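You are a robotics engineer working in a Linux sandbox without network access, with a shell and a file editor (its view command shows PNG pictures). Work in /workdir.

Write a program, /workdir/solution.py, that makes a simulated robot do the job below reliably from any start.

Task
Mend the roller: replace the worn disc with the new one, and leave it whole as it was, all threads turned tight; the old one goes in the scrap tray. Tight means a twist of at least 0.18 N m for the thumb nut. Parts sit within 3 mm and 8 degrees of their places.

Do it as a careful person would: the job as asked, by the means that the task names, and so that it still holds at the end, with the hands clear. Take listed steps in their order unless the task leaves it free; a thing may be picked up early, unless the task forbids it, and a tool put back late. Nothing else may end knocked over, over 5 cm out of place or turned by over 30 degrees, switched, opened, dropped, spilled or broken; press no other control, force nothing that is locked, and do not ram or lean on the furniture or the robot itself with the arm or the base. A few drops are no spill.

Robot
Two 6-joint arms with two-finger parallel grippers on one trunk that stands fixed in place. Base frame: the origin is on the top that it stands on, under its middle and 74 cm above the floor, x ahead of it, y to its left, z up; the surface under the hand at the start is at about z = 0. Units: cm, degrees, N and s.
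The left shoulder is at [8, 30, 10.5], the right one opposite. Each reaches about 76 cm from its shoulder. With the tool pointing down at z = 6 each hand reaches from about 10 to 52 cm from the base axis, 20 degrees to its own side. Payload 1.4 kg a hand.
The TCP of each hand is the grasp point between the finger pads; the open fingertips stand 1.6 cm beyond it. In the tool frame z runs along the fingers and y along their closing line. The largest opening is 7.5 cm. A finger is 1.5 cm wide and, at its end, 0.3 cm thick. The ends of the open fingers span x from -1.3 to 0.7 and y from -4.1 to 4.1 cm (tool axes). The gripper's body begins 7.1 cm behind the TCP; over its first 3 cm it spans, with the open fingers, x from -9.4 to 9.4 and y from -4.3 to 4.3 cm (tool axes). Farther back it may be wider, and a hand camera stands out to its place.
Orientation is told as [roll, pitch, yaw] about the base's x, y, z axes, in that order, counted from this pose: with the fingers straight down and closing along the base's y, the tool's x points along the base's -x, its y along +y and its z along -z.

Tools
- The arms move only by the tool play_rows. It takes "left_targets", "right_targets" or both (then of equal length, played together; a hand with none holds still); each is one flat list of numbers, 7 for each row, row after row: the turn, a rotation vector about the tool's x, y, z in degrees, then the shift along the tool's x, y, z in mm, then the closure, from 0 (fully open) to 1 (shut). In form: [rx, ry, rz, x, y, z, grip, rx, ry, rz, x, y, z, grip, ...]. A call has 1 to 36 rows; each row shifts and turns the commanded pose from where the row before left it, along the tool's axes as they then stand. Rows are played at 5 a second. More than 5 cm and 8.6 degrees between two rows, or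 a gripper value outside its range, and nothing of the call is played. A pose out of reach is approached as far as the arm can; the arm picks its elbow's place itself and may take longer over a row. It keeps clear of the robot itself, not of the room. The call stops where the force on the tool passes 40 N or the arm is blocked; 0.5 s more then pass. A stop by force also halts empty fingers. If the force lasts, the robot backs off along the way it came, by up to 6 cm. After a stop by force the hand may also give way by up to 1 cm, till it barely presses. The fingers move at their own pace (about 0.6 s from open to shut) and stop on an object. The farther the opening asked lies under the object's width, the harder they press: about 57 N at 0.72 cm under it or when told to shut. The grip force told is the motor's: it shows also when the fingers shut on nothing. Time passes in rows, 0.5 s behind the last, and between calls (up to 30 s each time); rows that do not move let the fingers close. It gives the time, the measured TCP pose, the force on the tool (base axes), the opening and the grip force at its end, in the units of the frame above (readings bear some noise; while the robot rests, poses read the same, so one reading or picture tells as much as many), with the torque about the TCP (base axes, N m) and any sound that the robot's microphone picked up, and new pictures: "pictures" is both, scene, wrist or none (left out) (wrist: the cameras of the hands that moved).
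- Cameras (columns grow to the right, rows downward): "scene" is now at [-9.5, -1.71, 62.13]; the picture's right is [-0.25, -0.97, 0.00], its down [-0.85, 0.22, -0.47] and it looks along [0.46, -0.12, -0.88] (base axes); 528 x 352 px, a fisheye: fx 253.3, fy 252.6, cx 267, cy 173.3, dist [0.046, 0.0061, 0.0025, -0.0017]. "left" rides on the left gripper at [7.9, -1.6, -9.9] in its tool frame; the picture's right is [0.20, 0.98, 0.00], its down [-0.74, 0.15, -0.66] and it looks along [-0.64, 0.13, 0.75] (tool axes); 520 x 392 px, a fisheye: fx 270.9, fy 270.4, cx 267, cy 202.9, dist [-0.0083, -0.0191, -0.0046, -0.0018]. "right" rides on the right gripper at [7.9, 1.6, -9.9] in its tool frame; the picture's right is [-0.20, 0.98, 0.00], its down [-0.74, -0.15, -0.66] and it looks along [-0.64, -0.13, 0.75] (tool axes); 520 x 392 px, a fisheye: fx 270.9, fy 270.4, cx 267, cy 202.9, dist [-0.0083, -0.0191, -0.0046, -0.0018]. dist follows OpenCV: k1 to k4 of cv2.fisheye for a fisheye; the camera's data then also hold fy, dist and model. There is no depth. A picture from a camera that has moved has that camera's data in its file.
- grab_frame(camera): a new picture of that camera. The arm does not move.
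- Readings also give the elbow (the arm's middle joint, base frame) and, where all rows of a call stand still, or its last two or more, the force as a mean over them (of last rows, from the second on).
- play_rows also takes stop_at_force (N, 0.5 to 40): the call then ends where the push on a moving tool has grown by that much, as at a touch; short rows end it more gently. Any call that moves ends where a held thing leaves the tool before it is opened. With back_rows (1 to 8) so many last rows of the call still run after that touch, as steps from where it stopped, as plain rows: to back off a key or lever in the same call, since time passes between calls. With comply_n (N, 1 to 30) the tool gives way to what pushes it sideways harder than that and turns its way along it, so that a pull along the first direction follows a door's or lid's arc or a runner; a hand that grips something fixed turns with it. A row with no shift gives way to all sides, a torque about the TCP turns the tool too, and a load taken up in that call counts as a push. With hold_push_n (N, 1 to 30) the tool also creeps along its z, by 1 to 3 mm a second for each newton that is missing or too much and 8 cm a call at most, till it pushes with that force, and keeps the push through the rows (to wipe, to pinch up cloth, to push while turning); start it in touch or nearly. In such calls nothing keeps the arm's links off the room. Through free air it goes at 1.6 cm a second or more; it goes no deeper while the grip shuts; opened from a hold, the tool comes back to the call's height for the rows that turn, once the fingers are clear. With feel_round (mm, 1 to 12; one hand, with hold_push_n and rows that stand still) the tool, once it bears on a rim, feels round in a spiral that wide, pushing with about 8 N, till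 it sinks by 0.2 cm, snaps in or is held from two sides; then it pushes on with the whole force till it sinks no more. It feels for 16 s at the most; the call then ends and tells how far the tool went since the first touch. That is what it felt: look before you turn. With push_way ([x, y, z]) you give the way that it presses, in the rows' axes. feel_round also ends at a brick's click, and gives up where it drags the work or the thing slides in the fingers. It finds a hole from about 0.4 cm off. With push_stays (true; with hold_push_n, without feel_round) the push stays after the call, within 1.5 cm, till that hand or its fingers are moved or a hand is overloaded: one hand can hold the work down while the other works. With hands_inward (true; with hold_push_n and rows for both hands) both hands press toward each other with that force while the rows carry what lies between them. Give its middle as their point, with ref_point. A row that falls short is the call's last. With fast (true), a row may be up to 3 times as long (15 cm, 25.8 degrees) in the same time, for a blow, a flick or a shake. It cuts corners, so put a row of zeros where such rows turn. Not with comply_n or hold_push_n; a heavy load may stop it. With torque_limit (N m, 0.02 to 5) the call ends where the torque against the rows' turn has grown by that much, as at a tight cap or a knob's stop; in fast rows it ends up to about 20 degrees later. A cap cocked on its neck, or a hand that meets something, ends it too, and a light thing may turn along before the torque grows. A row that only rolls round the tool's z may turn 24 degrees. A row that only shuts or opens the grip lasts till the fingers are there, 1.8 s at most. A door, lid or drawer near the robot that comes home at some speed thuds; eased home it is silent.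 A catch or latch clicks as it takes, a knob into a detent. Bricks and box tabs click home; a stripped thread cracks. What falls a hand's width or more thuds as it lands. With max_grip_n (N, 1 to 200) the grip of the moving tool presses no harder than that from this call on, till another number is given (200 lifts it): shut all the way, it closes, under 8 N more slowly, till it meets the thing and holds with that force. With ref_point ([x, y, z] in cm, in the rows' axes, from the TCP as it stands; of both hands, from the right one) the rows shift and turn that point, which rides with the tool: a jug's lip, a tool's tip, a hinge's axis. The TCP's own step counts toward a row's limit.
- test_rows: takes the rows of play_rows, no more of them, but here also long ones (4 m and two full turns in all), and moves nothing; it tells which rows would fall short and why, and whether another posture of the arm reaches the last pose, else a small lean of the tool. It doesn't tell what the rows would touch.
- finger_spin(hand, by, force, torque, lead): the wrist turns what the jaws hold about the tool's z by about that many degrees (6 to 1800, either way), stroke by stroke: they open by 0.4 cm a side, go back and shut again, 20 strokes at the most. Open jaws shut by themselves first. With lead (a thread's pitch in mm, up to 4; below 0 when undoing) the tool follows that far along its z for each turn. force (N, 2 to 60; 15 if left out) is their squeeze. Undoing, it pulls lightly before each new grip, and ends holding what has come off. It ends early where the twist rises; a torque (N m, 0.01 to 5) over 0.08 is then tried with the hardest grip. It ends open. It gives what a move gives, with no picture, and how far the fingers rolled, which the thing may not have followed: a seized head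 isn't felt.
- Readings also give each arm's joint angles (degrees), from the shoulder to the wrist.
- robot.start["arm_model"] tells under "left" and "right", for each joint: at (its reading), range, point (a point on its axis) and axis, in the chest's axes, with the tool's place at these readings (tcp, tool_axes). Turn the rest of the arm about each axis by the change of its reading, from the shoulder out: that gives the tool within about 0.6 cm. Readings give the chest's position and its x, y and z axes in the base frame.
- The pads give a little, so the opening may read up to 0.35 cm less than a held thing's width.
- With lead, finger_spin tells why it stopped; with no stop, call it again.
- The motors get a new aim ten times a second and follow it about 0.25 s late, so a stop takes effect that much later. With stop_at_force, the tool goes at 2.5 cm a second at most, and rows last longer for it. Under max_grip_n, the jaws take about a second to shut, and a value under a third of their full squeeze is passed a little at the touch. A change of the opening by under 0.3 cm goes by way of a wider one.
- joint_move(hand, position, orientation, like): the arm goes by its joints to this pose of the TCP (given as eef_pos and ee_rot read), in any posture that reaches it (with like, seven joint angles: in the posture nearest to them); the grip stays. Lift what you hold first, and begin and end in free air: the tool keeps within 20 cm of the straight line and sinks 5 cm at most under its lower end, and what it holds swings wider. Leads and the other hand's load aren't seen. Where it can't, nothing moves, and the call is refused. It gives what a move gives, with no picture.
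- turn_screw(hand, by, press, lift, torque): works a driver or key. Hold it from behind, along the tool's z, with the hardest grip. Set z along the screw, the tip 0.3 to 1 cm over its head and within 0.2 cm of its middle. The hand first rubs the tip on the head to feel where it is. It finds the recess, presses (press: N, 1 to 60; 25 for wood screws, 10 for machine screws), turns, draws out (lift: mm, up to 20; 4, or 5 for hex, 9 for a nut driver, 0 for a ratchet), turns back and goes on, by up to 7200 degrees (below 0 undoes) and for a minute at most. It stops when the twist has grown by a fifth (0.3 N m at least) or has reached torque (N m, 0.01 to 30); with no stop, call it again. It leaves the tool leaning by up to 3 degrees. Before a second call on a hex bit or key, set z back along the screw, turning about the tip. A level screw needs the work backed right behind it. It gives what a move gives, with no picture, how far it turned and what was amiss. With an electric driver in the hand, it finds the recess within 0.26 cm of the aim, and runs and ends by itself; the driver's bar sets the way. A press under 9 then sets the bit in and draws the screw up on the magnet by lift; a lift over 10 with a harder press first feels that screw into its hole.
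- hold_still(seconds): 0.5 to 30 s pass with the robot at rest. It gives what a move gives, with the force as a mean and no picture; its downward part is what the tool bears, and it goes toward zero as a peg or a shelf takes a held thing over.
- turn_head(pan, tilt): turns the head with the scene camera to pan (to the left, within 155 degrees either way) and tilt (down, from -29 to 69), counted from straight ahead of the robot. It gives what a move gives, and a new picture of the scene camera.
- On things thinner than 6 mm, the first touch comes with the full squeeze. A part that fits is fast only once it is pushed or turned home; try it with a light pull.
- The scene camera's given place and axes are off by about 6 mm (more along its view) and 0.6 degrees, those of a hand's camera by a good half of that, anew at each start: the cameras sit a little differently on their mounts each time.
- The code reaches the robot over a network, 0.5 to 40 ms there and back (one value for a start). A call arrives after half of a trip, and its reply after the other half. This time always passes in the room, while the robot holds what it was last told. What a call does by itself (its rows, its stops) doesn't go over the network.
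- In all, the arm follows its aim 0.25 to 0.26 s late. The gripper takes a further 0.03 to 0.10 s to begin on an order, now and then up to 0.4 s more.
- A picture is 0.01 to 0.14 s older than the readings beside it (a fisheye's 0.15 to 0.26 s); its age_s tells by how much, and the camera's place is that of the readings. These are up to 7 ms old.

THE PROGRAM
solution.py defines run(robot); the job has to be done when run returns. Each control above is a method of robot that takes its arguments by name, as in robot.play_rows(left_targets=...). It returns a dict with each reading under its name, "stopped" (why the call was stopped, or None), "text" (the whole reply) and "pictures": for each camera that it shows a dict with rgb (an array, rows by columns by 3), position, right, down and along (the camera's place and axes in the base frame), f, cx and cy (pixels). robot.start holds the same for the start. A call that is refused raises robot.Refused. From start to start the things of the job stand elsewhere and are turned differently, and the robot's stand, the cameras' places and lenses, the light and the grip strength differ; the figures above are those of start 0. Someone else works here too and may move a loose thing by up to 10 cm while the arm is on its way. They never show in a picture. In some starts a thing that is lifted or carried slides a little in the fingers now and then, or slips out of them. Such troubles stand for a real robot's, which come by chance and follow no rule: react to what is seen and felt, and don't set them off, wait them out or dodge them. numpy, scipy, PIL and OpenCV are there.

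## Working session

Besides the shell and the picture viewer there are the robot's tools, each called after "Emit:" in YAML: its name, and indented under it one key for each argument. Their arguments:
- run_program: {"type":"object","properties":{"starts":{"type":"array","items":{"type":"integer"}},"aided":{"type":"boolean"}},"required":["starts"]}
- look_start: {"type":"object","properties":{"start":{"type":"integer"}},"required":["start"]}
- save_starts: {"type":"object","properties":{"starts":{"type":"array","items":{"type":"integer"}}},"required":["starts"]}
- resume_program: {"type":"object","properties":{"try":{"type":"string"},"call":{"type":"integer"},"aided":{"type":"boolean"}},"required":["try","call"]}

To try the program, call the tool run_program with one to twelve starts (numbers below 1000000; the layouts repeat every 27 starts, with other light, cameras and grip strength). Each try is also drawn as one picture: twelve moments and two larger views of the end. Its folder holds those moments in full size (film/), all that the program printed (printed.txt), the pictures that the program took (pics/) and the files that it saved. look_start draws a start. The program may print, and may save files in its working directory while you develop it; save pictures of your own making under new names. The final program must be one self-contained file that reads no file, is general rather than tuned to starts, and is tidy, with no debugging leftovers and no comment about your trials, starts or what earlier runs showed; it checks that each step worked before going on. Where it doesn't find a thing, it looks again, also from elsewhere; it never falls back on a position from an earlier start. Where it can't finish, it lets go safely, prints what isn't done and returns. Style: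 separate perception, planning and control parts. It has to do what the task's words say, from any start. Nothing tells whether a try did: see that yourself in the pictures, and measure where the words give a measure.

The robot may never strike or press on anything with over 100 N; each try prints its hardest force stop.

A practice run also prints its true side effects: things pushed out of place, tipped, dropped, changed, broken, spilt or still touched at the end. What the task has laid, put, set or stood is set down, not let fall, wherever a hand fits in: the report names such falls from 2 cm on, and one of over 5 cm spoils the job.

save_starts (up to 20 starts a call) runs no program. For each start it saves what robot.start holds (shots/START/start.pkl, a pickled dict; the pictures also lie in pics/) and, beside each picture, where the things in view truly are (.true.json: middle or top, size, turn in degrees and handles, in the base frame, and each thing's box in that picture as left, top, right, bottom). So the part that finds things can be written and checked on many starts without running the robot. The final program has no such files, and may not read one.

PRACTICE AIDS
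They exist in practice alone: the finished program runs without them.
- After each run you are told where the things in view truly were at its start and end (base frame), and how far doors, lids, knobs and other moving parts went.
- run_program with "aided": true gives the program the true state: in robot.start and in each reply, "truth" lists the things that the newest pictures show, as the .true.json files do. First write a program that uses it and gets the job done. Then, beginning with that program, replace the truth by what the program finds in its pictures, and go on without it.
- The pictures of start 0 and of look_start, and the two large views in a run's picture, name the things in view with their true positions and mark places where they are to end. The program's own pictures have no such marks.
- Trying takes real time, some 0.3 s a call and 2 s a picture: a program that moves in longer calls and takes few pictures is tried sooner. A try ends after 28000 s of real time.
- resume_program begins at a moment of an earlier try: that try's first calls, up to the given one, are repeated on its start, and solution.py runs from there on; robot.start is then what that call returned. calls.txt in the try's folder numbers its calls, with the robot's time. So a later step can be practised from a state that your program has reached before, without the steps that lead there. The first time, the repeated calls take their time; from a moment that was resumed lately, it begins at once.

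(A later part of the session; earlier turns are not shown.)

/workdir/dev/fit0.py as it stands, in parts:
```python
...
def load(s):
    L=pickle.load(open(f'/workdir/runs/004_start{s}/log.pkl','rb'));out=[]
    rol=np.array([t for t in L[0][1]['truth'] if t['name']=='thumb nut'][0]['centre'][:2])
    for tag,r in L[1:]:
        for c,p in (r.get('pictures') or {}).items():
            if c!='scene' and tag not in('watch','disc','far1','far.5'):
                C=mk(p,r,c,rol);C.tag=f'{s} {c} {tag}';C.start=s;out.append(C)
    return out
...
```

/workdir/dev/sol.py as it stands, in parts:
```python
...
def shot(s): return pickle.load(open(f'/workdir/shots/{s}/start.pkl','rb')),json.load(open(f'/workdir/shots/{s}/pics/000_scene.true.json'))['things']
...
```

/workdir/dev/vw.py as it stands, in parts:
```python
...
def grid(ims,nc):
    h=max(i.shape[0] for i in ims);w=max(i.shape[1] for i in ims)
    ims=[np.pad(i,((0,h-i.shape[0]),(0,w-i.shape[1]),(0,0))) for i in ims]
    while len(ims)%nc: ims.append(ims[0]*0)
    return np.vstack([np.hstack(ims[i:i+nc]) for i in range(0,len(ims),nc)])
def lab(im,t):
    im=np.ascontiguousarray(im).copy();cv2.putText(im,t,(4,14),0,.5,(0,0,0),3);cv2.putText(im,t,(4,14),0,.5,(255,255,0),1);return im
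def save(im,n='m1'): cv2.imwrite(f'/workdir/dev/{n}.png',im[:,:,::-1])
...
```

```bash
cd /workdir; cat src/d_plan.py src/e_arm.py src/z_dev.py src/x1.py; cat dev/sol.py dev/vw.py dev/t_scene.py
```

```text
# ======================================================================================
# Planning
# ======================================================================================

PAD_END = np.array([0.1, 0.0, 1.42])  # middle of the fingers' end, in the tool frame


def between(first, last, step):
    """Poses along the straight way from first to last, a row apart."""
    twist = twist_between(first, last)
    count = int(np.ceil(max(length(twist[:3]) / step, length(twist[3:]) / (8 * DEG), 1e-6)))
    return [twisted(first, twist * (i + 1) / count) for i in range(count)]


def hand_pose(point, yaw, lean):
    """Fingers ending at point and closing level, leaning forward along yaw."""
    axes = euler(0, -lean, yaw) @ TOOL_DOWN
    return pose(point - axes @ PAD_END + UP * 0.6 * abs(np.sin(lean * DEG)), axes)


# ======================================================================================
# Control
# ======================================================================================

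class Trouble(Exception):
    """A step that could not be done."""


class Kinematics:
    """An arm as its motors read it."""

    def __init__(self, start, side):
        model = start["arm_model"][side]
        chest = pose(start["chest position"], np.array(start["chest axes"]).T)
        self.used = length(np.array(model["axis"])) > 0.5
        self.rest = np.array(model["at"])[self.used]
        self.limits = np.array(model["range"])[self.used]
        self.points = transform(chest, model["point"])[self.used]
        axes = np.array(model["axis"])[self.used] @ chest[:3, :3].T
        self.axes = axes / length(axes)[:, None]
        tool_axes = Rotation.from_matrix(np.array(model["tool_axes"]).T).as_matrix()
        self.tool = chest @ pose(model["tcp"], tool_axes)
        self.foot = self.points[0] * [1, 1, 0]

    def forward(self, joints):
        """The tool's pose, and each joint's axis and a point on it."""
        motion, axes, points = np.eye(4), [], []
        for axis, point, change in zip(self.axes, self.points, joints - self.rest):
            axes.append(motion[:3, :3] @ axis)
            points.append(transform(motion, point))
            motion = turned(motion, axes[-1] * change * DEG, points[-1])
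        return motion @ self.tool, np.array(axes), np.array(points)

    def solve(self, goal, joints=None):
        """Joint angles for a tool pose, and the degrees left to the nearest joint limit."""
        joints = np.array(self.rest if joints is None else joints)
        scale = np.array([1, 1, 1, 20, 20, 20])
        for _ in range(40):
            tool, axes, points = self.forward(joints)
            error = twist_between(tool, goal) * scale
            if length(error) < 0.02:
                return joints, np.min([joints - self.limits[:, 0], self.limits[:, 1] - joints])
            slopes = np.c_[np.cross(axes, tool[:3, 3] - points), axes] * scale
            step = np.linalg.solve(slopes @ slopes.T + np.eye(6), slopes @ error) / DEG
            joints += step * min(1, 20 / np.abs(step).max())
        return joints, -90.0


class Calibration:
    """Kalman filter for how far an arm and its camera truly are from their readings."""

    FOOT, OFFSET, PLAY, SAG, MOUNT = (slice(0, 3), slice(3, 9), slice(9, 15), slice(15, 18),
                                      slice(18, 24))
    SLACK = np.array([0.17, 0.08, 0.05, 0.05, 0.08, 0.08])  # degrees of play in each joint

    def __init__(self, kinematics, mount):
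        self.kinematics, self.nominal_mount = kinematics, mount
        self.state = np.zeros(24)
        self.state[self.SAG] = 0.02
        self.covariance = np.diag(np.square(np.r_[
            1.2, 1.2, 0.1, 2.0, [1.3] * 5, self.SLACK, 0.01, 0.015, 0.025,
            [0.06] * 3, [0.25 * DEG] * 3]))

    def mount(self, state=None):
        """The camera in the tool frame. Seen fingertips leave it free to turn about them."""
        twist = (self.state if state is None else state)[self.MOUNT]
        return pose(twist[:3], turn(twist[3:])) @ self.nominal_mount

    def error(self, joints, state=None):
        """The motion that takes the tool from where it is read to where it is."""
        state = self.state if state is None else state
        tool, axes, points = self.kinematics.forward(joints)
        levers = (np.cross(points[5] - points, -UP) * axes).sum(1)
        true_joints = joints + state[self.OFFSET] + state[self.PLAY]
        true_joints[1:4] += state[self.SAG] * levers[1:4]
        return shifted(self.kinematics.forward(true_joints)[0], state[self.FOOT]) @ inverse(tool)

    def travelled(self, degrees):
        """Joints that have moved lie anew within their play."""
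        kept = np.ones(len(self.state))
        kept[self.PLAY] = np.exp(-np.abs(degrees) - 0.05)
        self.state *= kept
        self.covariance *= np.outer(kept, kept)
        self.covariance[self.PLAY, self.PLAY] += np.diag(
            self.SLACK ** 2 * (1 - kept[self.PLAY] ** 2))

    def camera(self, reading, joints, state=None):
        return self.error(joints, state) @ reading @ self.mount(state)

    def landmark_slopes(self, reading, joints, landmark):
        """How a landmark would seem to move for a change of each state variable."""
        camera = self.camera(reading, joints)
        seeming = [camera @ inverse(self.camera(reading, joints, self.state + step)) @ landmark
                   for step in 1e-4 * np.eye(len(self.state))]
        return np.array([twist_between(landmark, frame) for frame in seeming]).T / 1e-4

    def learn(self, picture, reading, joints, shape, landmark):
        """Locate a hand camera's picture against a landmark; False if that is not seen well."""
        slopes = self.landmark_slopes(reading, joints, landmark)
        expected = slopes @ self.covariance @ slopes.T + spread(0.02, 0.02, 0.1, 0.1)
        fit = fit_shape([picture], shape, landmark, expected, (6, 4, 3, 2, 2))
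        if fit.share < 0.6:
            start = slide_onto_colours(picture, shape, landmark, 70)
            again = fit_shape([picture], shape, landmark, expected, (14, 10, 8, 5, 3, 2, 2),
                              start=start)
            fit = max(fit, again, key=lambda candidate: candidate.matched)
        note('register', fit.matched, fit.share, twist_between(landmark, fit.frame) / [1, 1, 1, DEG, DEG, DEG])  #DEV
        if fit.share < 0.5 or fit.matched < 60:
            return False
        gain = self.covariance @ slopes.T @ np.linalg.inv(expected)
        self.state += gain @ twist_between(landmark, fit.frame)
        self.covariance -= gain @ (expected - fit.covariance) @ gain.T
        picture.camera = landmark @ inverse(fit.frame) @ picture.camera
        return True


class Arm:
    """One arm, moved in true (calibrated) poses."""

    FULL_OPENING = 7.5
    MAX_ROWS = 36

    def __init__(self, robot, side):
        self.robot, self.side = robot, side
        self.kinematics = Kinematics(robot.start, side)
        self.joints, self.closure = self.kinematics.rest, 0.0
        camera = Picture(robot.start["pictures"][side]).camera
        self.calibration = Calibration(self.kinematics, inverse(self.kinematics.tool) @ camera)
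        self._take(robot.start)
        self.command = self.reading

    def _take(self, reply):
        side = self.side
        self.reply = reply
        self.reading = pose(reply[side + "_eef_pos"], euler(*reply[side + "_ee_rot"]) @ TOOL_DOWN)
        joints = np.array(reply[side + "_joint angles"])[self.kinematics.used]
        self.calibration.travelled(joints - self.joints)
        self.joints, self.opening = joints, reply[side + "_width"]
        self.force = np.array(reply.get(side + "_mean force") or reply[side + "_ft_force"])
        self.torque = np.array(reply[side + "_wrist_torque"])

    @property
    def tool(self):
        return self.calibration.error(self.joints) @ self.reading

    def as_read(self, goal):
        """What the motors read when the tool truly is at goal."""
        reading, joints = goal, self.joints
        for _ in range(2):
            joints = self.kinematics.solve(reading, joints)[0]
            reading = inverse(self.calibration.error(joints)) @ goal
        return reading

    def play(self, commands, closures=None, **options):
        """Play one row for each commanded pose; False if the robot stopped early."""
        closures = [self.closure] * len(commands) if closures is None else closures
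        for first in range(0, len(commands), self.MAX_ROWS):
            rows = []
            for command, closure in list(zip(commands, closures))[first:first + self.MAX_ROWS]:
                step = inverse(self.command) @ command
                rows += [*(turn_of(step[:3, :3]) / DEG), *(10 * step[:3, 3]), closure]
                self.command, self.closure = command, closure
            targets = {self.side + "_targets": [float(value) for value in rows]}
            self._take(self.robot.play_rows(**targets, **options))
            if self.reply["stopped"] or "out of reach" in self.reply["text"]:
                self.command = self.reading
                return False
        return True

    def move(self, *goals, step=3.0, rest=0, **options):
        """Move through the goals in straight lines, by step cm a row."""
        commands = [self.command]
        for goal in goals:
            commands += between(commands[-1], self.as_read(goal), step)
        return self.play(commands[1:] + commands[-1:] * rest, **options)

    def settle(self, goal, within=0.06, tries=5):
        """Work off what joint friction leaves between the tool and its goal."""
        for _ in range(tries):
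            miss = twist_between(self.tool, goal)
            if length(miss[:3]) < within:
                break
            self.play([twisted(self.command, miss * [0.8, 0.8, 0.8, 0.5, 0.5, 0.5])])

    def closure_for(self, opening):
        return float(np.clip(1 - opening / self.FULL_OPENING, 0, 1))

    def set_opening(self, opening, **options):
        self.play([self.command], [self.closure_for(opening)], **options)

    def _snap(self):
        self.play([self.command], pictures="wrist")
        return Picture(self.reply["pictures"][self.side])

    def look(self):
        """A picture of the hand camera, with the gripper's own parts blanked out."""
        picture = self._snap()
        picture.camera = self.calibration.mount()
        picture.cover(finger_shape(self.opening) + [(DARK, box(1.9, 7, -7.5, -7.1))], 4)
        picture.camera = self.tool @ picture.camera
        return picture

    def find_own_camera(self):
        """Learn where the camera sits on the hand from how it sees the open fingers."""
        picture = self._snap()
        picture.camera = self.calibration.mount()
        picture.cover([(DARK, box(1.2, 8, -7.5, -5.6))], 0)
        lever = np.eye(6)
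        lever[:3, 3:] = np.cross(picture.camera[:3, 3], np.eye(3)).T
        fit = fit_shape([picture], finger_shape(self.opening), pose(),
                        lever @ spread(0.35, 0.35, 0.2, 0.2) @ lever.T, (30, 30, 20, 12, 8, 5, 3, 2, 2))
        note('fingers', self.side, fit.matched, fit.share, twist_between(pose(), fit.frame) / [1, 1, 1, DEG, DEG, DEG])  #DEV
        if fit.share > 0.6:
            self.calibration.nominal_mount = inverse(fit.frame) @ picture.camera
        return fit.share > 0.6




# ---- DEV
import pickle as _pk, traceback as _tb
np.set_printoptions(precision=2, suppress=True, linewidth=220)
_LOG = []
_NOTES = open('notes.txt', 'w')
def note(*a):
    print('[%d]' % (len(_LOG) - 1), *[('%.2f' % x if isinstance(x, (float, np.floating)) else x) for x in a], file=_NOTES, flush=True)
def _pp(T): return np.r_[T[:3, 3], Rotation.from_matrix(T[:3, :3]).as_euler('xyz', degrees=True)]
def _tp(T): return np.r_[T[:3, 3], Rotation.from_matrix(T[:3, :3] @ TOOL_DOWN).as_euler('xyz', degrees=True)]
class _Rec:
    def __init__(s, robot):
        s._r = robot; s.start = robot.start; s.Refused = robot.Refused; _LOG.append(('start', {}, robot.start)); s.last = {}
    def __getattr__(s, name):
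        def call(**kw):
            r = getattr(s._r, name)(**kw); _LOG.append((name, kw, r))
            side = kw.get('hand') or ('left' if 'left_targets' in kw else 'right' if 'right_targets' in kw else None)
            extra = [l[:300] for l in r['text'].split('\n') if not l.startswith(('time', 'left_', 'right_', 'chest', 'head', 'truth', 'left joints allow', 'right joints allow', 'taken'))]
            if side and side + '_eef_pos' in r:
                note('  .', name[:6], side[0], 't%.0f' % r['time'], r[side + '_eef_pos'], r[side + '_ee_rot'], 'F', r.get(side + '_mean force') or r[side + '_ft_force'], 'T', r[side + '_wrist_torque'], 'w', r[side + '_width'], r[side + '_grasp_force'], *extra)
            elif name != 'test_rows': note('  .', name, *extra)
            if r.get('pictures'):
                for t in r.get('truth') or []:
                    if 'centre' not in t or t['name'] == 'nylon spacer' or (t['name'] == 'disc' and t['centre'][2] in (6.0, 8.8) and t['yaw'] == -90): continue
                    v = (t['centre'], t['yaw'], t['tilt'])
                    if s.last.get(t['name']) != v: note('     TRUTH', t['name'], *v); s.last[t['name']] = v
            return r
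        return call
_run = run
def run(robot):
    try: _run(_Rec(robot))
    except Exception: note(_tb.format_exc()); print(_tb.format_exc()[-600:])
    finally: _pk.dump(_LOG, open('log.pkl', 'wb'))
def run(robot):
    T=robot.start['truth']
    rol=np.r_[[t for t in T if t['name']=='thumb nut'][0]['centre'][:2],0];stand=pose(rol)
    shape=STAND+sum([placed(p.shape,pose(UP*p.seat)) for p in(WORN_DISC,FLANGE,NUT)],[])
    arms=[Arm(robot,'left'),Arm(robot,'right')]
    def reg(A,shape=shape):
        p=A.look();A.calibration.learn(p,A.reading,A.joints,shape,stand);note('tool',_tp(A.tool));return p
    for A in arms:
        A.az=bearing(rol-A.kinematics.foot)
        A.move(pose([27,A.reading[1,3],14],TOOL_DOWN));A.find_own_camera()
        A.move(hand_pose(rol-12*heading(A.az)+14*UP,A.az,22));reg(A)
    A,B=arms if rol[1]>0 else arms[::-1]
    B.move(hand_pose(rol-14*heading(B.az)+13*UP,B.az,25));reg(B)
    for dy in(40,-40,0):
        A.move(hand_pose(rol-2*heading(A.az+dy)+17*UP,A.az+dy,22));reg(A)
    note(robot.test_rows(**{A.side+'_targets':[0,0,0,0,0,-100,0]})['text'])
    note(robot.test_rows(**{A.side+'_targets':[0,0,0,0,0,0,0]}))
    z=NUT_SEAT+.45
    g=lambda dy,z:hand_pose(rol+UP*z,A.az+dy,20)
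    A.set_opening(5);A.move(g(-56,17),g(-56,z));A.settle(g(-56,z));reg(A)
    low=STAND+[(UNSURE,cylinder(2.9,10.6,18))]
    for k in range(8):
        A.set_opening(0)
        if k==0: reg(B,low);A.move(g(-48,z));A.move(g(-40,z));A.move(g(-32,z))
        A.move(*[g(d,z) for d in range(-28 if k==0 else -49,57,7)])
        A.move(g(56,z+.6),rest=2);note('pull',_tp(A.tool),_tp(g(56,z)));A.move(g(56,z))
        A.set_opening(5);reg(A,low)
        A.move(*[g(d,z) for d in range(49,-57,-7)])
    B.look()
# offline import of the dev build's parts
import sys,glob,pickle,json;sys.path.insert(0,'/workdir/dev')
from vw import *
import os
for f in ['a_geom','b_shapes']+[os.path.basename(x)[:-3] for x in sorted(glob.glob('/workdir/src/c_*.py'))]+['d_plan','e_arm']+['f_job']*os.path.exists('/workdir/src/f_job.py'): exec(compile(open(f'/workdir/src/{f}.py').read(),f'/workdir/src/{f}.py','exec'))
np.set_printoptions(precision=2,suppress=True,linewidth=220)
NOTES=[];VERB=[0]
def note(*a):
    NOTES.append(a)
    if VERB[0]: print(*[('%.2f'%x if isinstance(x,(float,np.floating)) else x) for x in a])
def _pp(T): return np.r_[T[:3, 3], Rotation.from_matrix(T[:3, :3]).as_euler('xyz', degrees=True)]
def _tp(T): return np.r_[T[:3, 3], Rotation.from_matrix(T[:3, :3] @ TOOL_DOWN).as_euler('xyz', degrees=True)]
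pp,tp=_pp,_tp
def shot(s): return pickle.load(open(f'/workdir/shots/{s}/start.pkl','rb')),json.load(open(f'/workdir/shots/{s}/pics/000_scene.true.json'))['things']
def overlay(pic,shape,centre,hw=(60,60),z=3,count=None,text='',flip=True):
    c=pic.project(centre);x0,y0=int(c[0]-hw[0]),int(c[1]-hw[1])
    im=np.pad(pic.rgb,((300,300),(300,300),(0,0)))[300+y0:300+y0+2*hw[1],300+x0:300+x0+2*hw[0]]
    im=cv2.resize(im,None,fx=z,fy=z,interpolation=cv2.INTER_CUBIC)
    if shape:
        for p in Drawing(pic,shape).outline(count or len(shape)).pixels[::2]: cv2.circle(im,tuple(np.round(((p-[x0,y0]+.5)*z-.5)*8).astype(int)),6,(0,255,255),-1,16,3)
    return lab(im[::-1,::-1] if flip else im,text)
import pickle,numpy as np,cv2,sys
def grid(ims,nc):
    h=max(i.shape[0] for i in ims);w=max(i.shape[1] for i in ims)
    ims=[np.pad(i,((0,h-i.shape[0]),(0,w-i.shape[1]),(0,0))) for i in ims]
    while len(ims)%nc: ims.append(ims[0]*0)
    return np.vstack([np.hstack(ims[i:i+nc]) for i in range(0,len(ims),nc)])
def lab(im,t):
    im=np.ascontiguousarray(im).copy();cv2.putText(im,t,(4,14),0,.5,(0,0,0),3);cv2.putText(im,t,(4,14),0,.5,(255,255,0),1);return im
def save(im,n='m1'): cv2.imwrite(f'/workdir/dev/{n}.png',im[:,:,::-1])
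if __name__=='__main__':
    L=pickle.load(open(sys.argv[1]+'/log.pkl','rb'))
    ims=[]
    for tag,r in L[1:]:
        for c,p in (r.get('pictures') or {}).items():
            if c!='scene': ims.append(lab(p['rgb'][::-1,::-1],tag+' '+c))
    save(grid(ims,3))
from sol import *
import time
shape=STAND+sum([placed(p.shape,pose(UP*p.seat)) for p in(WORN_DISC,FLANGE,NUT)],[])
E=[]
for s in range(40):
    st,T=shot(s);T={t['name']:t for t in T};p=Picture(st['pictures']['scene']);t0=time.time()
    for side in('left','right'):
        K=Kinematics(st,side);tool,_,P=K.forward(K.rest);P=np.vstack([K.foot,P[1:],tool[:3,3]])
        p.cover([(DARK,np.vstack([box(4,4,-4,4)+a,box(4,4,-4,4)+b])) for a,b in zip(P,P[1:])],0)
    a=find_stand(p,shape);sa=NOTES[-1][3];p.cover(placed(shape,a),3);b=find_tray(p);sb=NOTES[-1][3];c=find_leaflet(p)
    L=T['roller leaflet'];Lf=upright(L['centre'],0,L['yaw']+90)@pose([-9.65,0,0])
    ea=np.r_[pp(a)[:2]-T['thumb nut']['centre'][:2],pp(a)[5],sa]
    eb=np.r_[pp(b)[:2]-T['scrap tray']['centre'][:2],wrap(pp(b)[5]-T['scrap tray']['yaw'],180),sb] if b is not None else np.full(4,np.nan)
    E.append(np.r_[ea,eb,pp(inverse(Lf)@c)[[0,1,5]],NOTES[-1][1]])
E=np.array(E);print(time.time()-t0)
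for f in(np.nanmean,np.nanstd,np.nanmin,np.nanmax):print(f(E,0))
print(np.nonzero(np.isnan(E[:,4])))
```

```bash
cd /workdir; ls runs runs/005_start0 runs/005_start0/film; cat shots/0/pics/000_scene.true.json | python3 -c "
import json,sys
d=json.load(sys.stdin)
for t in d['things']: print(t)"; cd dev; python3 -c "
from sol import *
ims=[lab(shot(s)[0]['pictures']['scene']['rgb'],str(s)) for s in (0,4,11,13,19,24)]
save(grid(ims,3))
for s in range(27):
    st,T=shot(s);T={t['name']:t for t in T}
    print(s,'rol',T['thumb nut']['centre'][:2],'new',(T.get('new disc') or {}).get('centre'),(T.get('new disc') or {}).get('yaw'),'tray',T['scrap tray']['centre'][:2],T['scrap tray']['yaw'],'leaf',T['roller leaflet']['centre'][:2],T['roller leaflet']['yaw'],st['head pan, tilt'])
"
```

```text
runs:
003_start0
004_start11
004_start15
004_start17
004_start21
005_start0

runs/005_start0:
calls.txt
film
film.png
log.pkl
notes.txt
pics
printed.txt
solution.py

runs/005_start0/film:
00_0s.png
01_12s.png
02_23s.png
03_34s.png
04_46s.png
05_58s.png
06_65s.png
07_78s.png
08_90s.png
09_102s.png
10_115s.png
11_127s.png
{'name': 'disc', 'centre': [26.0, 3.0, 6.0], 'size': [5.5, 5.6, 2.0], 'yaw': -90.0, 'tilt': 0, 'foot_top_z': [5.0, 7.0], 'box': [203, 161, 224, 175]}
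{'name': 'disc', 'centre': [26.0, 3.0, 8.8], 'size': [5.5, 5.6, 2.0], 'yaw': -90.0, 'tilt': 0, 'foot_top_z': [7.8, 9.8], 'box': [199, 153, 223, 170]}
{'name': 'disc', 'centre': [15.9, -19.4, 1.0], 'size': [5.5, 5.6, 2.0], 'yaw': 29.0, 'tilt': 0, 'foot_top_z': [0.0, 2.0], 'box': [295, 177, 316, 199]}
{'name': 'end flange', 'centre': [26.0, 3.0, 13.1], 'size': [4.3, 4.3, 1.0], 'yaw': -90.0, 'tilt': 0, 'foot_top_z': [12.6, 13.6], 'box': [198, 142, 218, 158]}
{'name': 'thumb nut', 'centre': [26.0, 3.0, 14.5], 'size': [3.3, 3.3, 1.8], 'yaw': -90.0, 'tilt': 0, 'foot_top_z': [13.6, 15.4], 'box': [199, 137, 215, 153]}
{'name': 'worn disc', 'centre': [26.0, 3.0, 11.6], 'size': [5.5, 5.6, 2.0], 'yaw': -90.0, 'tilt': 0, 'foot_top_z': [10.6, 12.6], 'box': [198, 145, 221, 164]}
{'name': 'roll scrap', 'top': [21.2, 24.8, 0.4], 'size': [14.4, 11.4], 'yaw': -111.0}
{'name': 'scrap tray', 'centre': [21.2, 24.8, 1.8], 'size': [15.0, 12.0, 3.5], 'yaw': -111.0, 'tilt': 0, 'foot_top_z': [0.0, 3.5], 'box': [109, 179, 174, 231]}
{'name': 'roller leaflet', 'centre': [47.8, 12.3, 13.3], 'size': [42.0, 19.3, 26.5], 'yaw': -91.0, 'tilt': 0, 'foot_top_z': [0.0, 26.5], 'box': [82, 30, 250, 161]}
0 rol [26.0, 3.0] new None None tray [21.2, 24.8] -111.0 leaf [47.8, 12.3] -91.0 [-14.7, 61.9]
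1 rol [26.0, 8.0] new None None tray [25.6, 27.2] -73.0 leaf [47.7, 8.6] -86.0 [8.9, 47.2]
2 rol [31.0, -2.0] new None None tray [28.1, 21.7] -71.0 leaf [50.5, -2.8] -92.0 [13.0, 68.8]
3 rol [26.0, -12.0] new None None tray [14.4, 2.0] -85.0 leaf [44.6, -20.3] -91.0 [-46.7, 61.5]
4 rol [31.0, -7.0] new None None tray [19.0, 4.1] -56.0 leaf [54.9, -6.9] -89.0 [-37.2, 52.1]
5 rol [21.0, -2.0] new None None tray [17.0, 12.1] -69.0 leaf [42.7, -3.2] -88.0 [-19.0, 54.9]
6 rol [31.0, 8.0] new None None tray [23.0, 32.4] -84.0 leaf [54.6, 6.7] -95.0 [34.1, 38.6]
7 rol [26.0, -7.0] new None None tray [19.1, 7.0] -58.0 leaf [47.6, -13.7] -83.0 [23.7, 46.2]
8 rol [21.0, 3.0] new None None tray [26.0, 29.7] -88.0 leaf [42.8, -3.4] -90.0 [40.4, 68.8]
9 rol [21.0, -2.0] new None None tray [26.0, 18.8] -101.0 leaf [46.0, -3.5] -88.0 [25.5, 48.3]
10 rol [31.0, 8.0] new None None tray [29.5, 34.3] -66.0 leaf [53.0, 13.9] -85.0 [38.7, 49.9]
11 rol [26.0, 3.0] new None None tray [28.2, 29.9] -63.0 leaf [49.5, -10.7] -97.0 [-6.8, 45.2]
12 rol [26.0, -2.0] new None None tray [18.7, 14.7] -62.0 leaf [46.0, 0.7] -86.0 [29.9, 68.8]
13 rol [31.0, -7.0] new None None tray [35.9, 19.6] -52.0 leaf [53.6, -14.8] -89.0 [27.0, 68.8]
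14 rol [31.0, -2.0] new None None tray [37.5, 13.2] -91.0 leaf [57.0, -6.4] -91.0 [7.6, 44.7]
15 rol [31.0, -2.0] new None None tray [26.2, 19.2] -114.0 leaf [54.3, 0.2] -97.0 [12.3, 43.7]
16 rol [26.0, -7.0] new None None tray [27.7, 16.8] -54.0 leaf [50.8, -4.3] -91.0 [-23.5, 68.8]
17 rol [26.0, -2.0] new None None tray [22.7, 17.1] -83.0 leaf [44.7, 0.3] -87.0 [25.5, 63.4]
18 rol [21.0, -7.0] new None None tray [21.2, 10.4] -72.0 leaf [43.9, -5.9] -85.0 [4.8, 58.0]
19 rol [26.0, -2.0] new None None tray [24.4, 21.1] -102.0 leaf [51.3, -10.2] -93.0 [43.8, 49.0]
20 rol [26.0, -12.0] new None None tray [18.4, 6.2] -119.0 leaf [48.2, -12.0] -92.0 [10.5, 57.0]
21 rol [26.0, -7.0] new None None tray [20.2, 14.2] -115.0 leaf [48.7, -3.4] -81.0 [-22.0, 68.8]
22 rol [26.0, 3.0] new None None tray [20.5, 22.1] -84.0 leaf [46.7, -6.8] -105.0 [-16.1, 61.6]
23 rol [26.0, 3.0] new None None tray [34.2, 23.8] -104.0 leaf [44.2, -8.8] -94.0 [21.5, 40.6]
24 rol [26.0, 8.0] new None None tray [25.9, 30.5] -125.0 leaf [51.5, 5.6] -92.0 [40.2, 51.8]
25 rol [26.0, -12.0] new None None tray [19.9, 11.1] -57.0 leaf [51.0, -3.3] -94.0 [17.5, 68.8]
26 rol [31.0, -7.0] new None None tray [18.6, 8.6] -82.0 leaf [50.5, -6.4] -94.0 [10.9, 68.8]
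```

View /workdir/dev/m1.png

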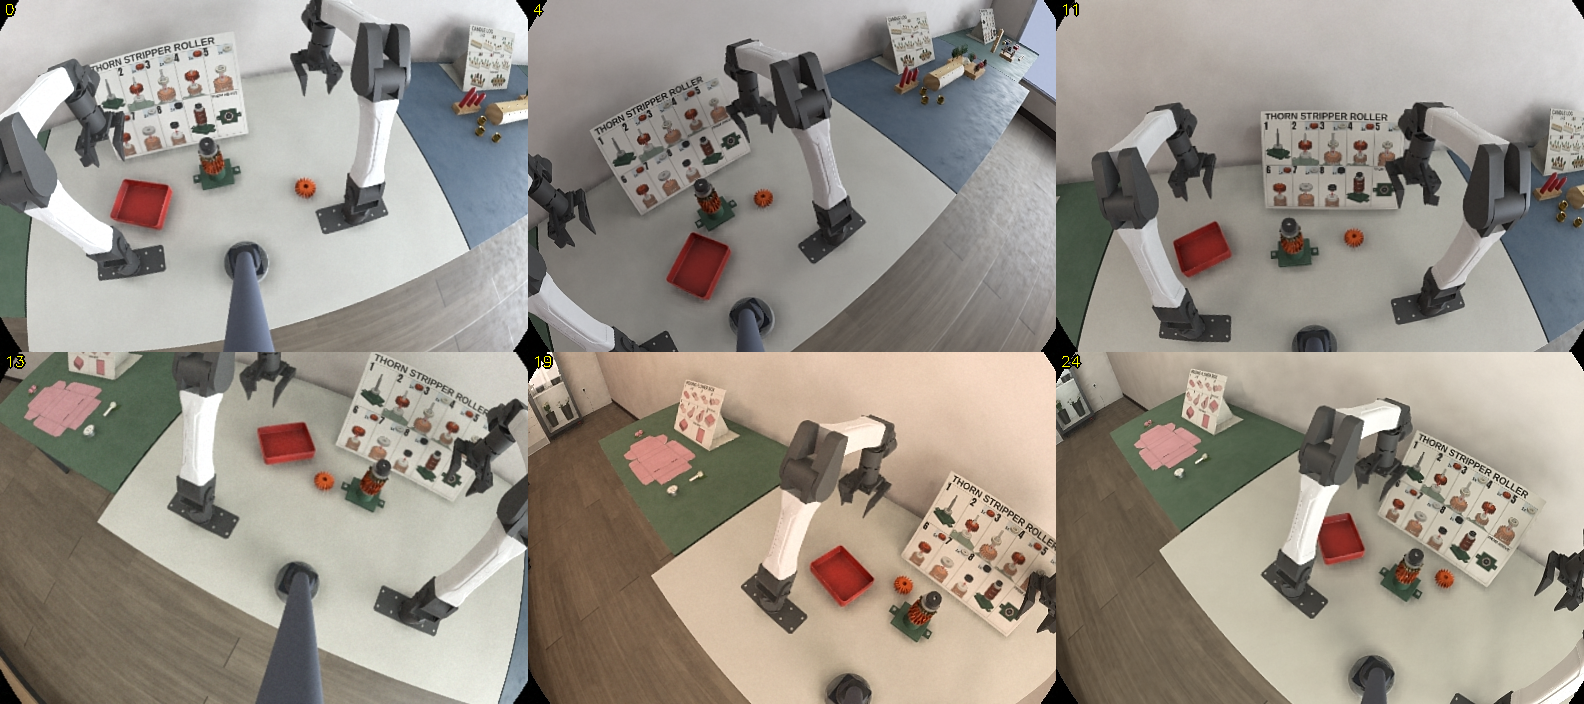

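```bash
cd /workdir/dev; python3 -c "
from sol import *
for s in range(40):
    st,T=shot(s);D=[t for t in T if t['name']=='disc' and t['centre'][2]<2];T={t['name']:t for t in T}
    print(s,'rol',T['thumb nut']['centre'][:2],'new',[(d['centre'][:2],d['yaw']) for d in D],'tray',T['scrap tray']['centre'][:2],'L',st['left_eef_pos'],'R',st['right_eef_pos'])
"; sed -n 1,200p ../runs/005_start0/notes.txt | cut -c1-200 | sed -n '20,75p'
```

```text
0 rol [26.0, 3.0] new [([15.9, -19.4], 29.0)] tray [21.2, 24.8] L [30.67, 29.7, 11.89] R [39.64, -29.68, 12.16]
1 rol [26.0, 8.0] new [([18.9, -4.1], 155.0)] tray [25.6, 27.2] L [30.1, 29.7, 14.64] R [39.4, -29.7, 12.65]
2 rol [31.0, -2.0] new [([33.5, -19.4], -134.0)] tray [28.1, 21.7] L [39.77, 29.66, 11.84] R [39.68, -29.64, 12.2]
3 rol [26.0, -12.0] new [([21.0, -36.0], -34.0)] tray [14.4, 2.0] L [39.81, 29.65, 11.67] R [30.45, -29.73, 12.61]
4 rol [31.0, -7.0] new [([26.8, -21.1], -1.0)] tray [19.0, 4.1] L [39.66, 29.65, 11.71] R [39.75, -29.74, 12.2]
5 rol [21.0, -2.0] new [([23.7, -17.7], 155.0)] tray [17.0, 12.1] L [39.72, 29.68, 12.19] R [30.47, -29.91, 12.64]
6 rol [31.0, 8.0] new [([29.6, -7.9], -132.0)] tray [23.0, 32.4] L [39.52, 29.68, 11.75] R [39.68, -29.66, 12.21]
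7 rol [26.0, -7.0] new [([25.2, -19.1], -52.0)] tray [19.1, 7.0] L [39.8, 29.65, 11.94] R [38.64, -22.09, 12.5]
8 rol [21.0, 3.0] new [([26.0, -13.7], 114.0)] tray [26.0, 29.7] L [39.58, 29.66, 12.13] R [30.43, -29.7, 12.58]
9 rol [21.0, -2.0] new [([29.3, -19.7], -137.0)] tray [26.0, 18.8] L [39.71, 29.64, 12.55] R [30.37, -29.75, 12.57]
10 rol [31.0, 8.0] new [([27.4, -6.1], 108.0)] tray [29.5, 34.3] L [39.64, 29.64, 11.83] R [39.45, -29.71, 12.4]
11 rol [26.0, 3.0] new [([28.6, -14.1], -131.0)] tray [28.2, 29.9] L [39.69, 29.65, 12.05] R [30.42, -29.68, 12.59]
12 rol [26.0, -2.0] new [([15.9, -7.2], -112.0)] tray [18.7, 14.7] L [39.65, 29.65, 11.89] R [39.33, -29.66, 12.48]
13 rol [31.0, -7.0] new [([29.2, 4.7], 160.0)] tray [35.9, 19.6] L [39.72, 29.65, 11.73] R [39.69, -29.67, 12.22]
14 rol [31.0, -2.0] new [([33.2, -17.8], 25.0)] tray [37.5, 13.2] L [39.66, 29.68, 11.71] R [39.61, -29.64, 12.24]
15 rol [31.0, -2.0] new [([25.8, -25.1], -157.0)] tray [26.2, 19.2] L [39.72, 29.63, 11.67] R [39.72, -29.64, 12.2]
16 rol [26.0, -7.0] new [([19.1, -18.5], -39.0)] tray [27.7, 16.8] L [39.74, 29.66, 11.93] R [39.64, -29.68, 12.2]
17 rol [26.0, -2.0] new [([28.1, -22.7], 170.0)] tray [22.7, 17.1] L [39.7, 29.63, 11.71] R [39.69, -29.62, 12.19]
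18 rol [21.0, -7.0] new [([25.4, -18.9], 62.0)] tray [21.2, 10.4] L [39.88, 29.64, 11.12] R [30.44, -29.67, 12.59]
19 rol [26.0, -2.0] new [([34.0, 5.5], 37.0)] tray [24.4, 21.1] L [39.6, 29.62, 11.68] R [39.69, -29.71, 12.21]
20 rol [26.0, -12.0] new [([25.8, -39.2], 61.0)] tray [18.4, 6.2] L [39.6, 29.66, 12.19] R [30.48, -29.68, 12.62]
21 rol [26.0, -7.0] new [([25.9, -30.9], 152.0)] tray [20.2, 14.2] L [39.78, 29.67, 11.04] R [39.85, -29.62, 12.17]
22 rol [26.0, 3.0] new [([17.5, -8.7], -4.0)] tray [20.5, 22.1] L [39.7, 29.64, 12.06] R [30.4, -29.7, 12.55]
23 rol [26.0, 3.0] new [([26.1, -21.1], -135.0)] tray [34.2, 23.8] L [39.73, 29.67, 12.53] R [30.39, -29.72, 12.62]
24 rol [26.0, 8.0] new [([34.8, -2.0], 70.0)] tray [25.9, 30.5] L [39.68, 29.66, 11.7] R [39.67, -29.65, 12.21]
25 rol [26.0, -12.0] new [([22.2, -23.9], 133.0)] tray [19.9, 11.1] L [39.7, 29.69, 11.44] R [38.84, -22.03, 12.46]
26 rol [31.0, -7.0] new [([26.8, -32.5], -13.0)] tray [18.6, 8.6] L [39.7, 29.63, 11.92] R [38.84, -22.08, 12.39]
27 rol [26.0, 3.0] new [([15.9, -19.4], 29.0)] tray [21.2, 24.8] L [30.64, 29.72, 11.9] R [39.67, -29.67, 12.18]
28 rol [26.0, 8.0] new [([18.9, -4.1], 155.0)] tray [25.6, 27.2] L [30.11, 29.7, 14.63] R [39.38, -29.73, 12.63]
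29 rol [31.0, -2.0] new [([33.5, -19.4], -134.0)] tray [28.1, 21.7] L [39.76, 29.64, 11.8] R [39.68, -29.64, 12.19]
30 rol [26.0, -12.0] new [([21.0, -36.0], -34.0)] tray [14.4, 2.0] L [39.76, 29.67, 11.67] R [30.45, -29.73, 12.61]
31 rol [31.0, -7.0] new [([26.8, -21.1], -1.0)] tray [19.0, 4.1] L [39.65, 29.65, 11.76] R [39.75, -29.72, 12.2]
32 rol [21.0, -2.0] new [([23.7, -17.7], 155.0)] tray [17.0, 12.1] L [39.71, 29.68, 12.2] R [30.46, -29.93, 12.62]
33 rol [31.0, 8.0] new [([29.6, -7.9], -132.0)] tray [23.0, 32.4] L [39.55, 29.64, 11.74] R [39.68, -29.67, 12.21]
34 rol [26.0, -7.0] new [([25.2, -19.1], -52.0)] tray [19.1, 7.0] L [39.79, 29.65, 11.98] R [38.65, -22.11, 12.49]
35 rol [21.0, 3.0] new [([26.0, -13.7], 114.0)] tray [26.0, 29.7] L [39.61, 29.66, 12.13] R [30.42, -29.69, 12.59]
36 rol [21.0, -2.0] new [([29.3, -19.7], -137.0)] tray [26.0, 18.8] L [39.7, 29.66, 12.54] R [30.38, -29.75, 12.58]
37 rol [31.0, 8.0] new [([27.4, -6.1], 108.0)] tray [29.5, 34.3] L [39.67, 29.64, 11.86] R [39.45, -29.7, 12.39]
38 rol [26.0, 3.0] new [([28.6, -14.1], -131.0)] tray [28.2, 29.9] L [39.7, 29.67, 12.05] R [30.42, -29.68, 12.58]
39 rol [26.0, -2.0] new [([15.9, -7.2], -112.0)] tray [18.7, 14.7] L [39.64, 29.66, 11.88] R [39.33, -29.64, 12.49]
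[8] tool [ 18.91  -7.74  15.69   2.08 -22.04  56.74]
[9]   . play_r r t11 [19.06, -9.22, 14.92] [-1.3, -25.2, 59.9] F [1.7, 0.8, 1.3] T [0.02, 0.05, -0.02] w 7.51 0.10
[10]   . play_r r t12 [19.06, -9.23, 14.92] [-1.3, -25.2, 59.9] F [0.69, 0.24, 0.34] T [-0.02, -0.01, -0.04] w 7.51 0.10
[10] register 302 0.86 [ 0.05 -0.06 -0.03 -0.11  0.04 -0.17]
[10] tool [ 18.41  -9.28  14.64   0.58 -24.83  58.44]
[11]   . play_r l t13 [22.81, 2.16, 19.82] [-4.5, -23.9, -12.1] F [-0.4, 0.7, -2.3] T [0.0, 0.0, -0.02] w 7.51 0.10
[12]   . play_r l t14 [22.8, 2.14, 19.81] [-4.6, -23.9, -11.9] F [-0.23, 0.67, -0.84] T [-0.02, 0.03, -0.01] w 7.51 0.10
[12] register 294 0.76 [ 0.05 -0.07 -0.44  0.1  -0.16  0.15]
[12] tool [ 23.68   3.74  19.    -0.6  -21.97 -13.51]
[13]   . play_r l t17 [25.51, 4.05, 19.4] [2.3, -25.3, -94.1] F [-1.2, 0.3, -2.0] T [0.04, -0.01, 0.01] w 7.51 0.10
[14]   . play_r l t17 [25.5, 4.13, 19.44] [2.1, -25.3, -94.0] F [-0.44, 0.07, -0.59] T [-0.02, -0.03, -0.01] w 7.51 0.00
[14] register 259 0.82 [ 0.28 -0.04 -0.03 -0.6   0.07  0.17]
[14] tool [ 25.89   5.5   18.62   0.21 -21.6  -93.41]
[15]   . play_r l t19 [24.04, 3.48, 19.41] [-1.8, -25.5, -52.9] F [-0.6, 0.3, 0.1] T [-0.02, 0.0, -0.03] w 7.51 0.10
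[16]   . play_r l t20 [24.03, 3.48, 19.41] [-1.8, -25.5, -52.9] F [0.41, -0.2, 0.34] T [0.02, 0.0, 0.0] w 7.51 0.00
[16] register 269 0.73 [-0.04 -0.01 -0.05  0.07  0.01 -0.12]
[16] tool [ 24.65   5.01  18.55  -0.31 -21.69 -53.29]
[17] every row is in reach
[18] {'stopped': None, 'text': 'every row is in reach', 'every row is in reach': '', 'truth': [{'name': 'disc', 'centre': [26.0, 3.0, 6.0], 'size': [5.5, 5.6, 2.0], 'yaw': -90.0, 'tilt': 0, 'foot_top_
[19]   . play_r l t21 [24.05, 3.49, 19.41] [-1.6, -25.5, -53.0] F [0.34, -0.3, 0.64] T [0.01, -0.02, -0.05] w 5.00 0.00
[20]   . play_r l t23 [25.54, 1.87, 16.22] [2.6, -23.0, -110.2] F [0.3, -0.4, 0.7] T [0.06, 0.0, 0.06] w 5.00 0.00
[21]   . play_r l t24 [25.56, 1.86, 16.18] [2.6, -23.0, -110.3] F [-0.3, 0.7, -0.8] T [-0.03, 0.02, 0.04] w 5.00 0.00
[22]   . play_r l t25 [25.62, 1.85, 16.39] [2.8, -23.1, -110.4] F [-0.4, 0.0, -1.1] T [-0.02, -0.04, 0.03] w 5.00 0.00
[23]   . play_r l t25 [25.62, 1.85, 16.39] [2.8, -23.1, -110.4] F [-0.56, 0.11, -0.78] T [-0.01, 0.01, 0.0] w 5.00 0.00
[23] register 254 0.75 [ 0.14  0.05 -0.01 -0.22 -0.03  0.21]
[23] tool [  25.97    3.29   15.68    0.02  -19.78 -109.69]
[24]   . play_r l t27 [25.68, 1.82, 16.43] [2.8, -23.2, -110.3] F [-1.31, 0.46, -0.06] T [-0.02, -0.18, -0.01] w 3.33 56.70
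[25]   . play_r r t28 [19.04, -9.27, 14.87] [-1.3, -25.1, 59.9] F [0.11, 0.44, 0.44] T [0.02, 0.02, 0.0] w 7.51 0.10
[25] register 247 0.86 [-0.   -0.01 -0.01 -0.    0.06 -0.01]
[25] tool [ 18.39  -9.31  14.59   0.55 -24.75  58.46]
[26]   . play_r l t29 [25.68, 1.88, 16.45] [2.4, -23.7, -103.2] F [2.1, -2.8, 3.5] T [0.4, 0.29, -0.11] w 3.33 56.60
[27]   . play_r l t29 [25.6, 1.82, 16.48] [1.8, -24.2, -95.0] F [-0.5, 0.2, 0.5] T [-0.14, -0.27, -0.06] w 3.33 55.70
[28]   . play_r l t30 [25.5, 1.83, 16.52] [1.1, -24.3, -86.5] F [-0.6, 0.5, 0.5] T [-0.17, -0.45, -0.05] w 3.33 57.00
[29]   . play_r l t33 [25.04, 1.39, 16.38] [-4.5, -21.1, 3.2] F [-2.2, 0.7, -0.5] T [0.15, 0.0, -0.05] w 3.33 56.60
[30]   . play_r l t34 [25.04, 1.39, 16.41] [-4.3, -20.8, 4.4] F [-0.66, 3.7, -4.85] T [-0.69, -0.23, -0.06] w 3.33 57.10
[30] pull [ 25.65   2.95  15.79   0.06 -20.21   2.68] [ 25.61   2.98  15.62  -0.   -20.     2.56]
[31]   . play_r l t35 [25.03, 1.38, 16.4] [-4.4, -20.8, 4.4] F [0.8, -0.6, 2.2] T [0.02, 0.08, 0.01] w 3.33 56.90
[32]   . play_r l t36 [25.01, 1.4, 16.35] [-4.3, -20.8, 4.4] F [0.37, -0.58, 1.15] T [0.03, -0.02, -0.01] w 5.03 0.00
[33]   . play_r l t37 [25.01, 1.4, 16.35] [-4.3, -20.8, 4.4] F [0.24, -0.35, 0.52] T [0.05, 0.02, 0.0] w 5.03 0.10
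[33]      TRUTH thumb nut [26.0, 3.0, 14.5] 23.00 0
[33] register 284 0.85 [-0.1  -0.06  0.03 -0.    0.01 -0.04]
[33] tool [ 25.69   3.02  15.71   0.12 -20.24   2.76]
[34]   . play_r l t41 [25.62, 1.86, 16.41] [3.1, -23.3, -110.2] F [-1.1, 0.7, -0.5] T [0.0, -0.04, 0.01] w 5.03 0.10
[35]   . play_r l t42 [25.66, 1.79, 16.4] [3.0, -23.2, -110.5] F [-0.97, 1.13, -0.11] T [-0.15, -0.21, 0.03] w 3.33 56.50
[36]   . play_r l t45 [25.02, 1.39, 16.4] [-4.5, -21.0, 3.7] F [0.1, -0.5, 2.3] T [0.1, -0.05, 0.0] w 3.33 57.10
[37]   . play_r l t46 [25.05, 1.4, 16.4] [-4.1, -20.7, 4.4] F [-0.58, 2.84, -5.27] T [-0.63, -0.09, -0.03] w 3.33 57.00
[37] pull [ 25.68   2.98  15.78   0.28 -20.12   2.7 ] [ 25.61   2.98  15.62  -0.   -20.     2.56]
[38]   . play_r l t47 [25.03, 1.39, 16.4] [-4.3, -20.7, 4.4] F [0.1, -1.3, 2.0] T [0.19, 0.15, 0.05] w 3.33 57.60
[39]   . play_r l t48 [25.05, 1.41, 16.39] [-4.2, -20.7, 4.4] F [-0.08, -0.12, 0.55] T [0.0, 0.03, 0.0] w 5.03 0.10
[40]   . play_r l t49 [25.05, 1.41, 16.38] [-4.2, -20.7, 4.4] F [0.43, -0.41, 0.64] T [0.0, 0.0, 0.03] w 5.03 0.10
[40]      TRUTH thumb nut [26.0, 3.0, 14.6] 135.00 0
[40] register 275 0.84 [-0.04  0.01  0.02  0.02 -0.03 -0.04]
[40] tool [ 25.71   3.    15.74   0.16 -20.12   2.77]
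[41]   . play_r l t53 [25.54, 1.87, 16.34] [3.0, -23.5, -110.1] F [-0.7, 0.9, -1.1] T [-0.02, 0.02, 0.01] w 5.03 0.00
[42]   . play_r l t54 [25.7, 1.81, 16.34] [3.3, -23.4, -110.6] F [-0.83, 0.67, 0.01] T [-0.2, -0.11, 0.01] w 3.30 57.20
[43]   . play_r l t58 [25.04, 1.38, 16.31] [-4.5, -20.5, 3.9] F [-1.0, 1.3, 0.2] T [0.09, 0.01, 0.0] w 3.26 56.10
```

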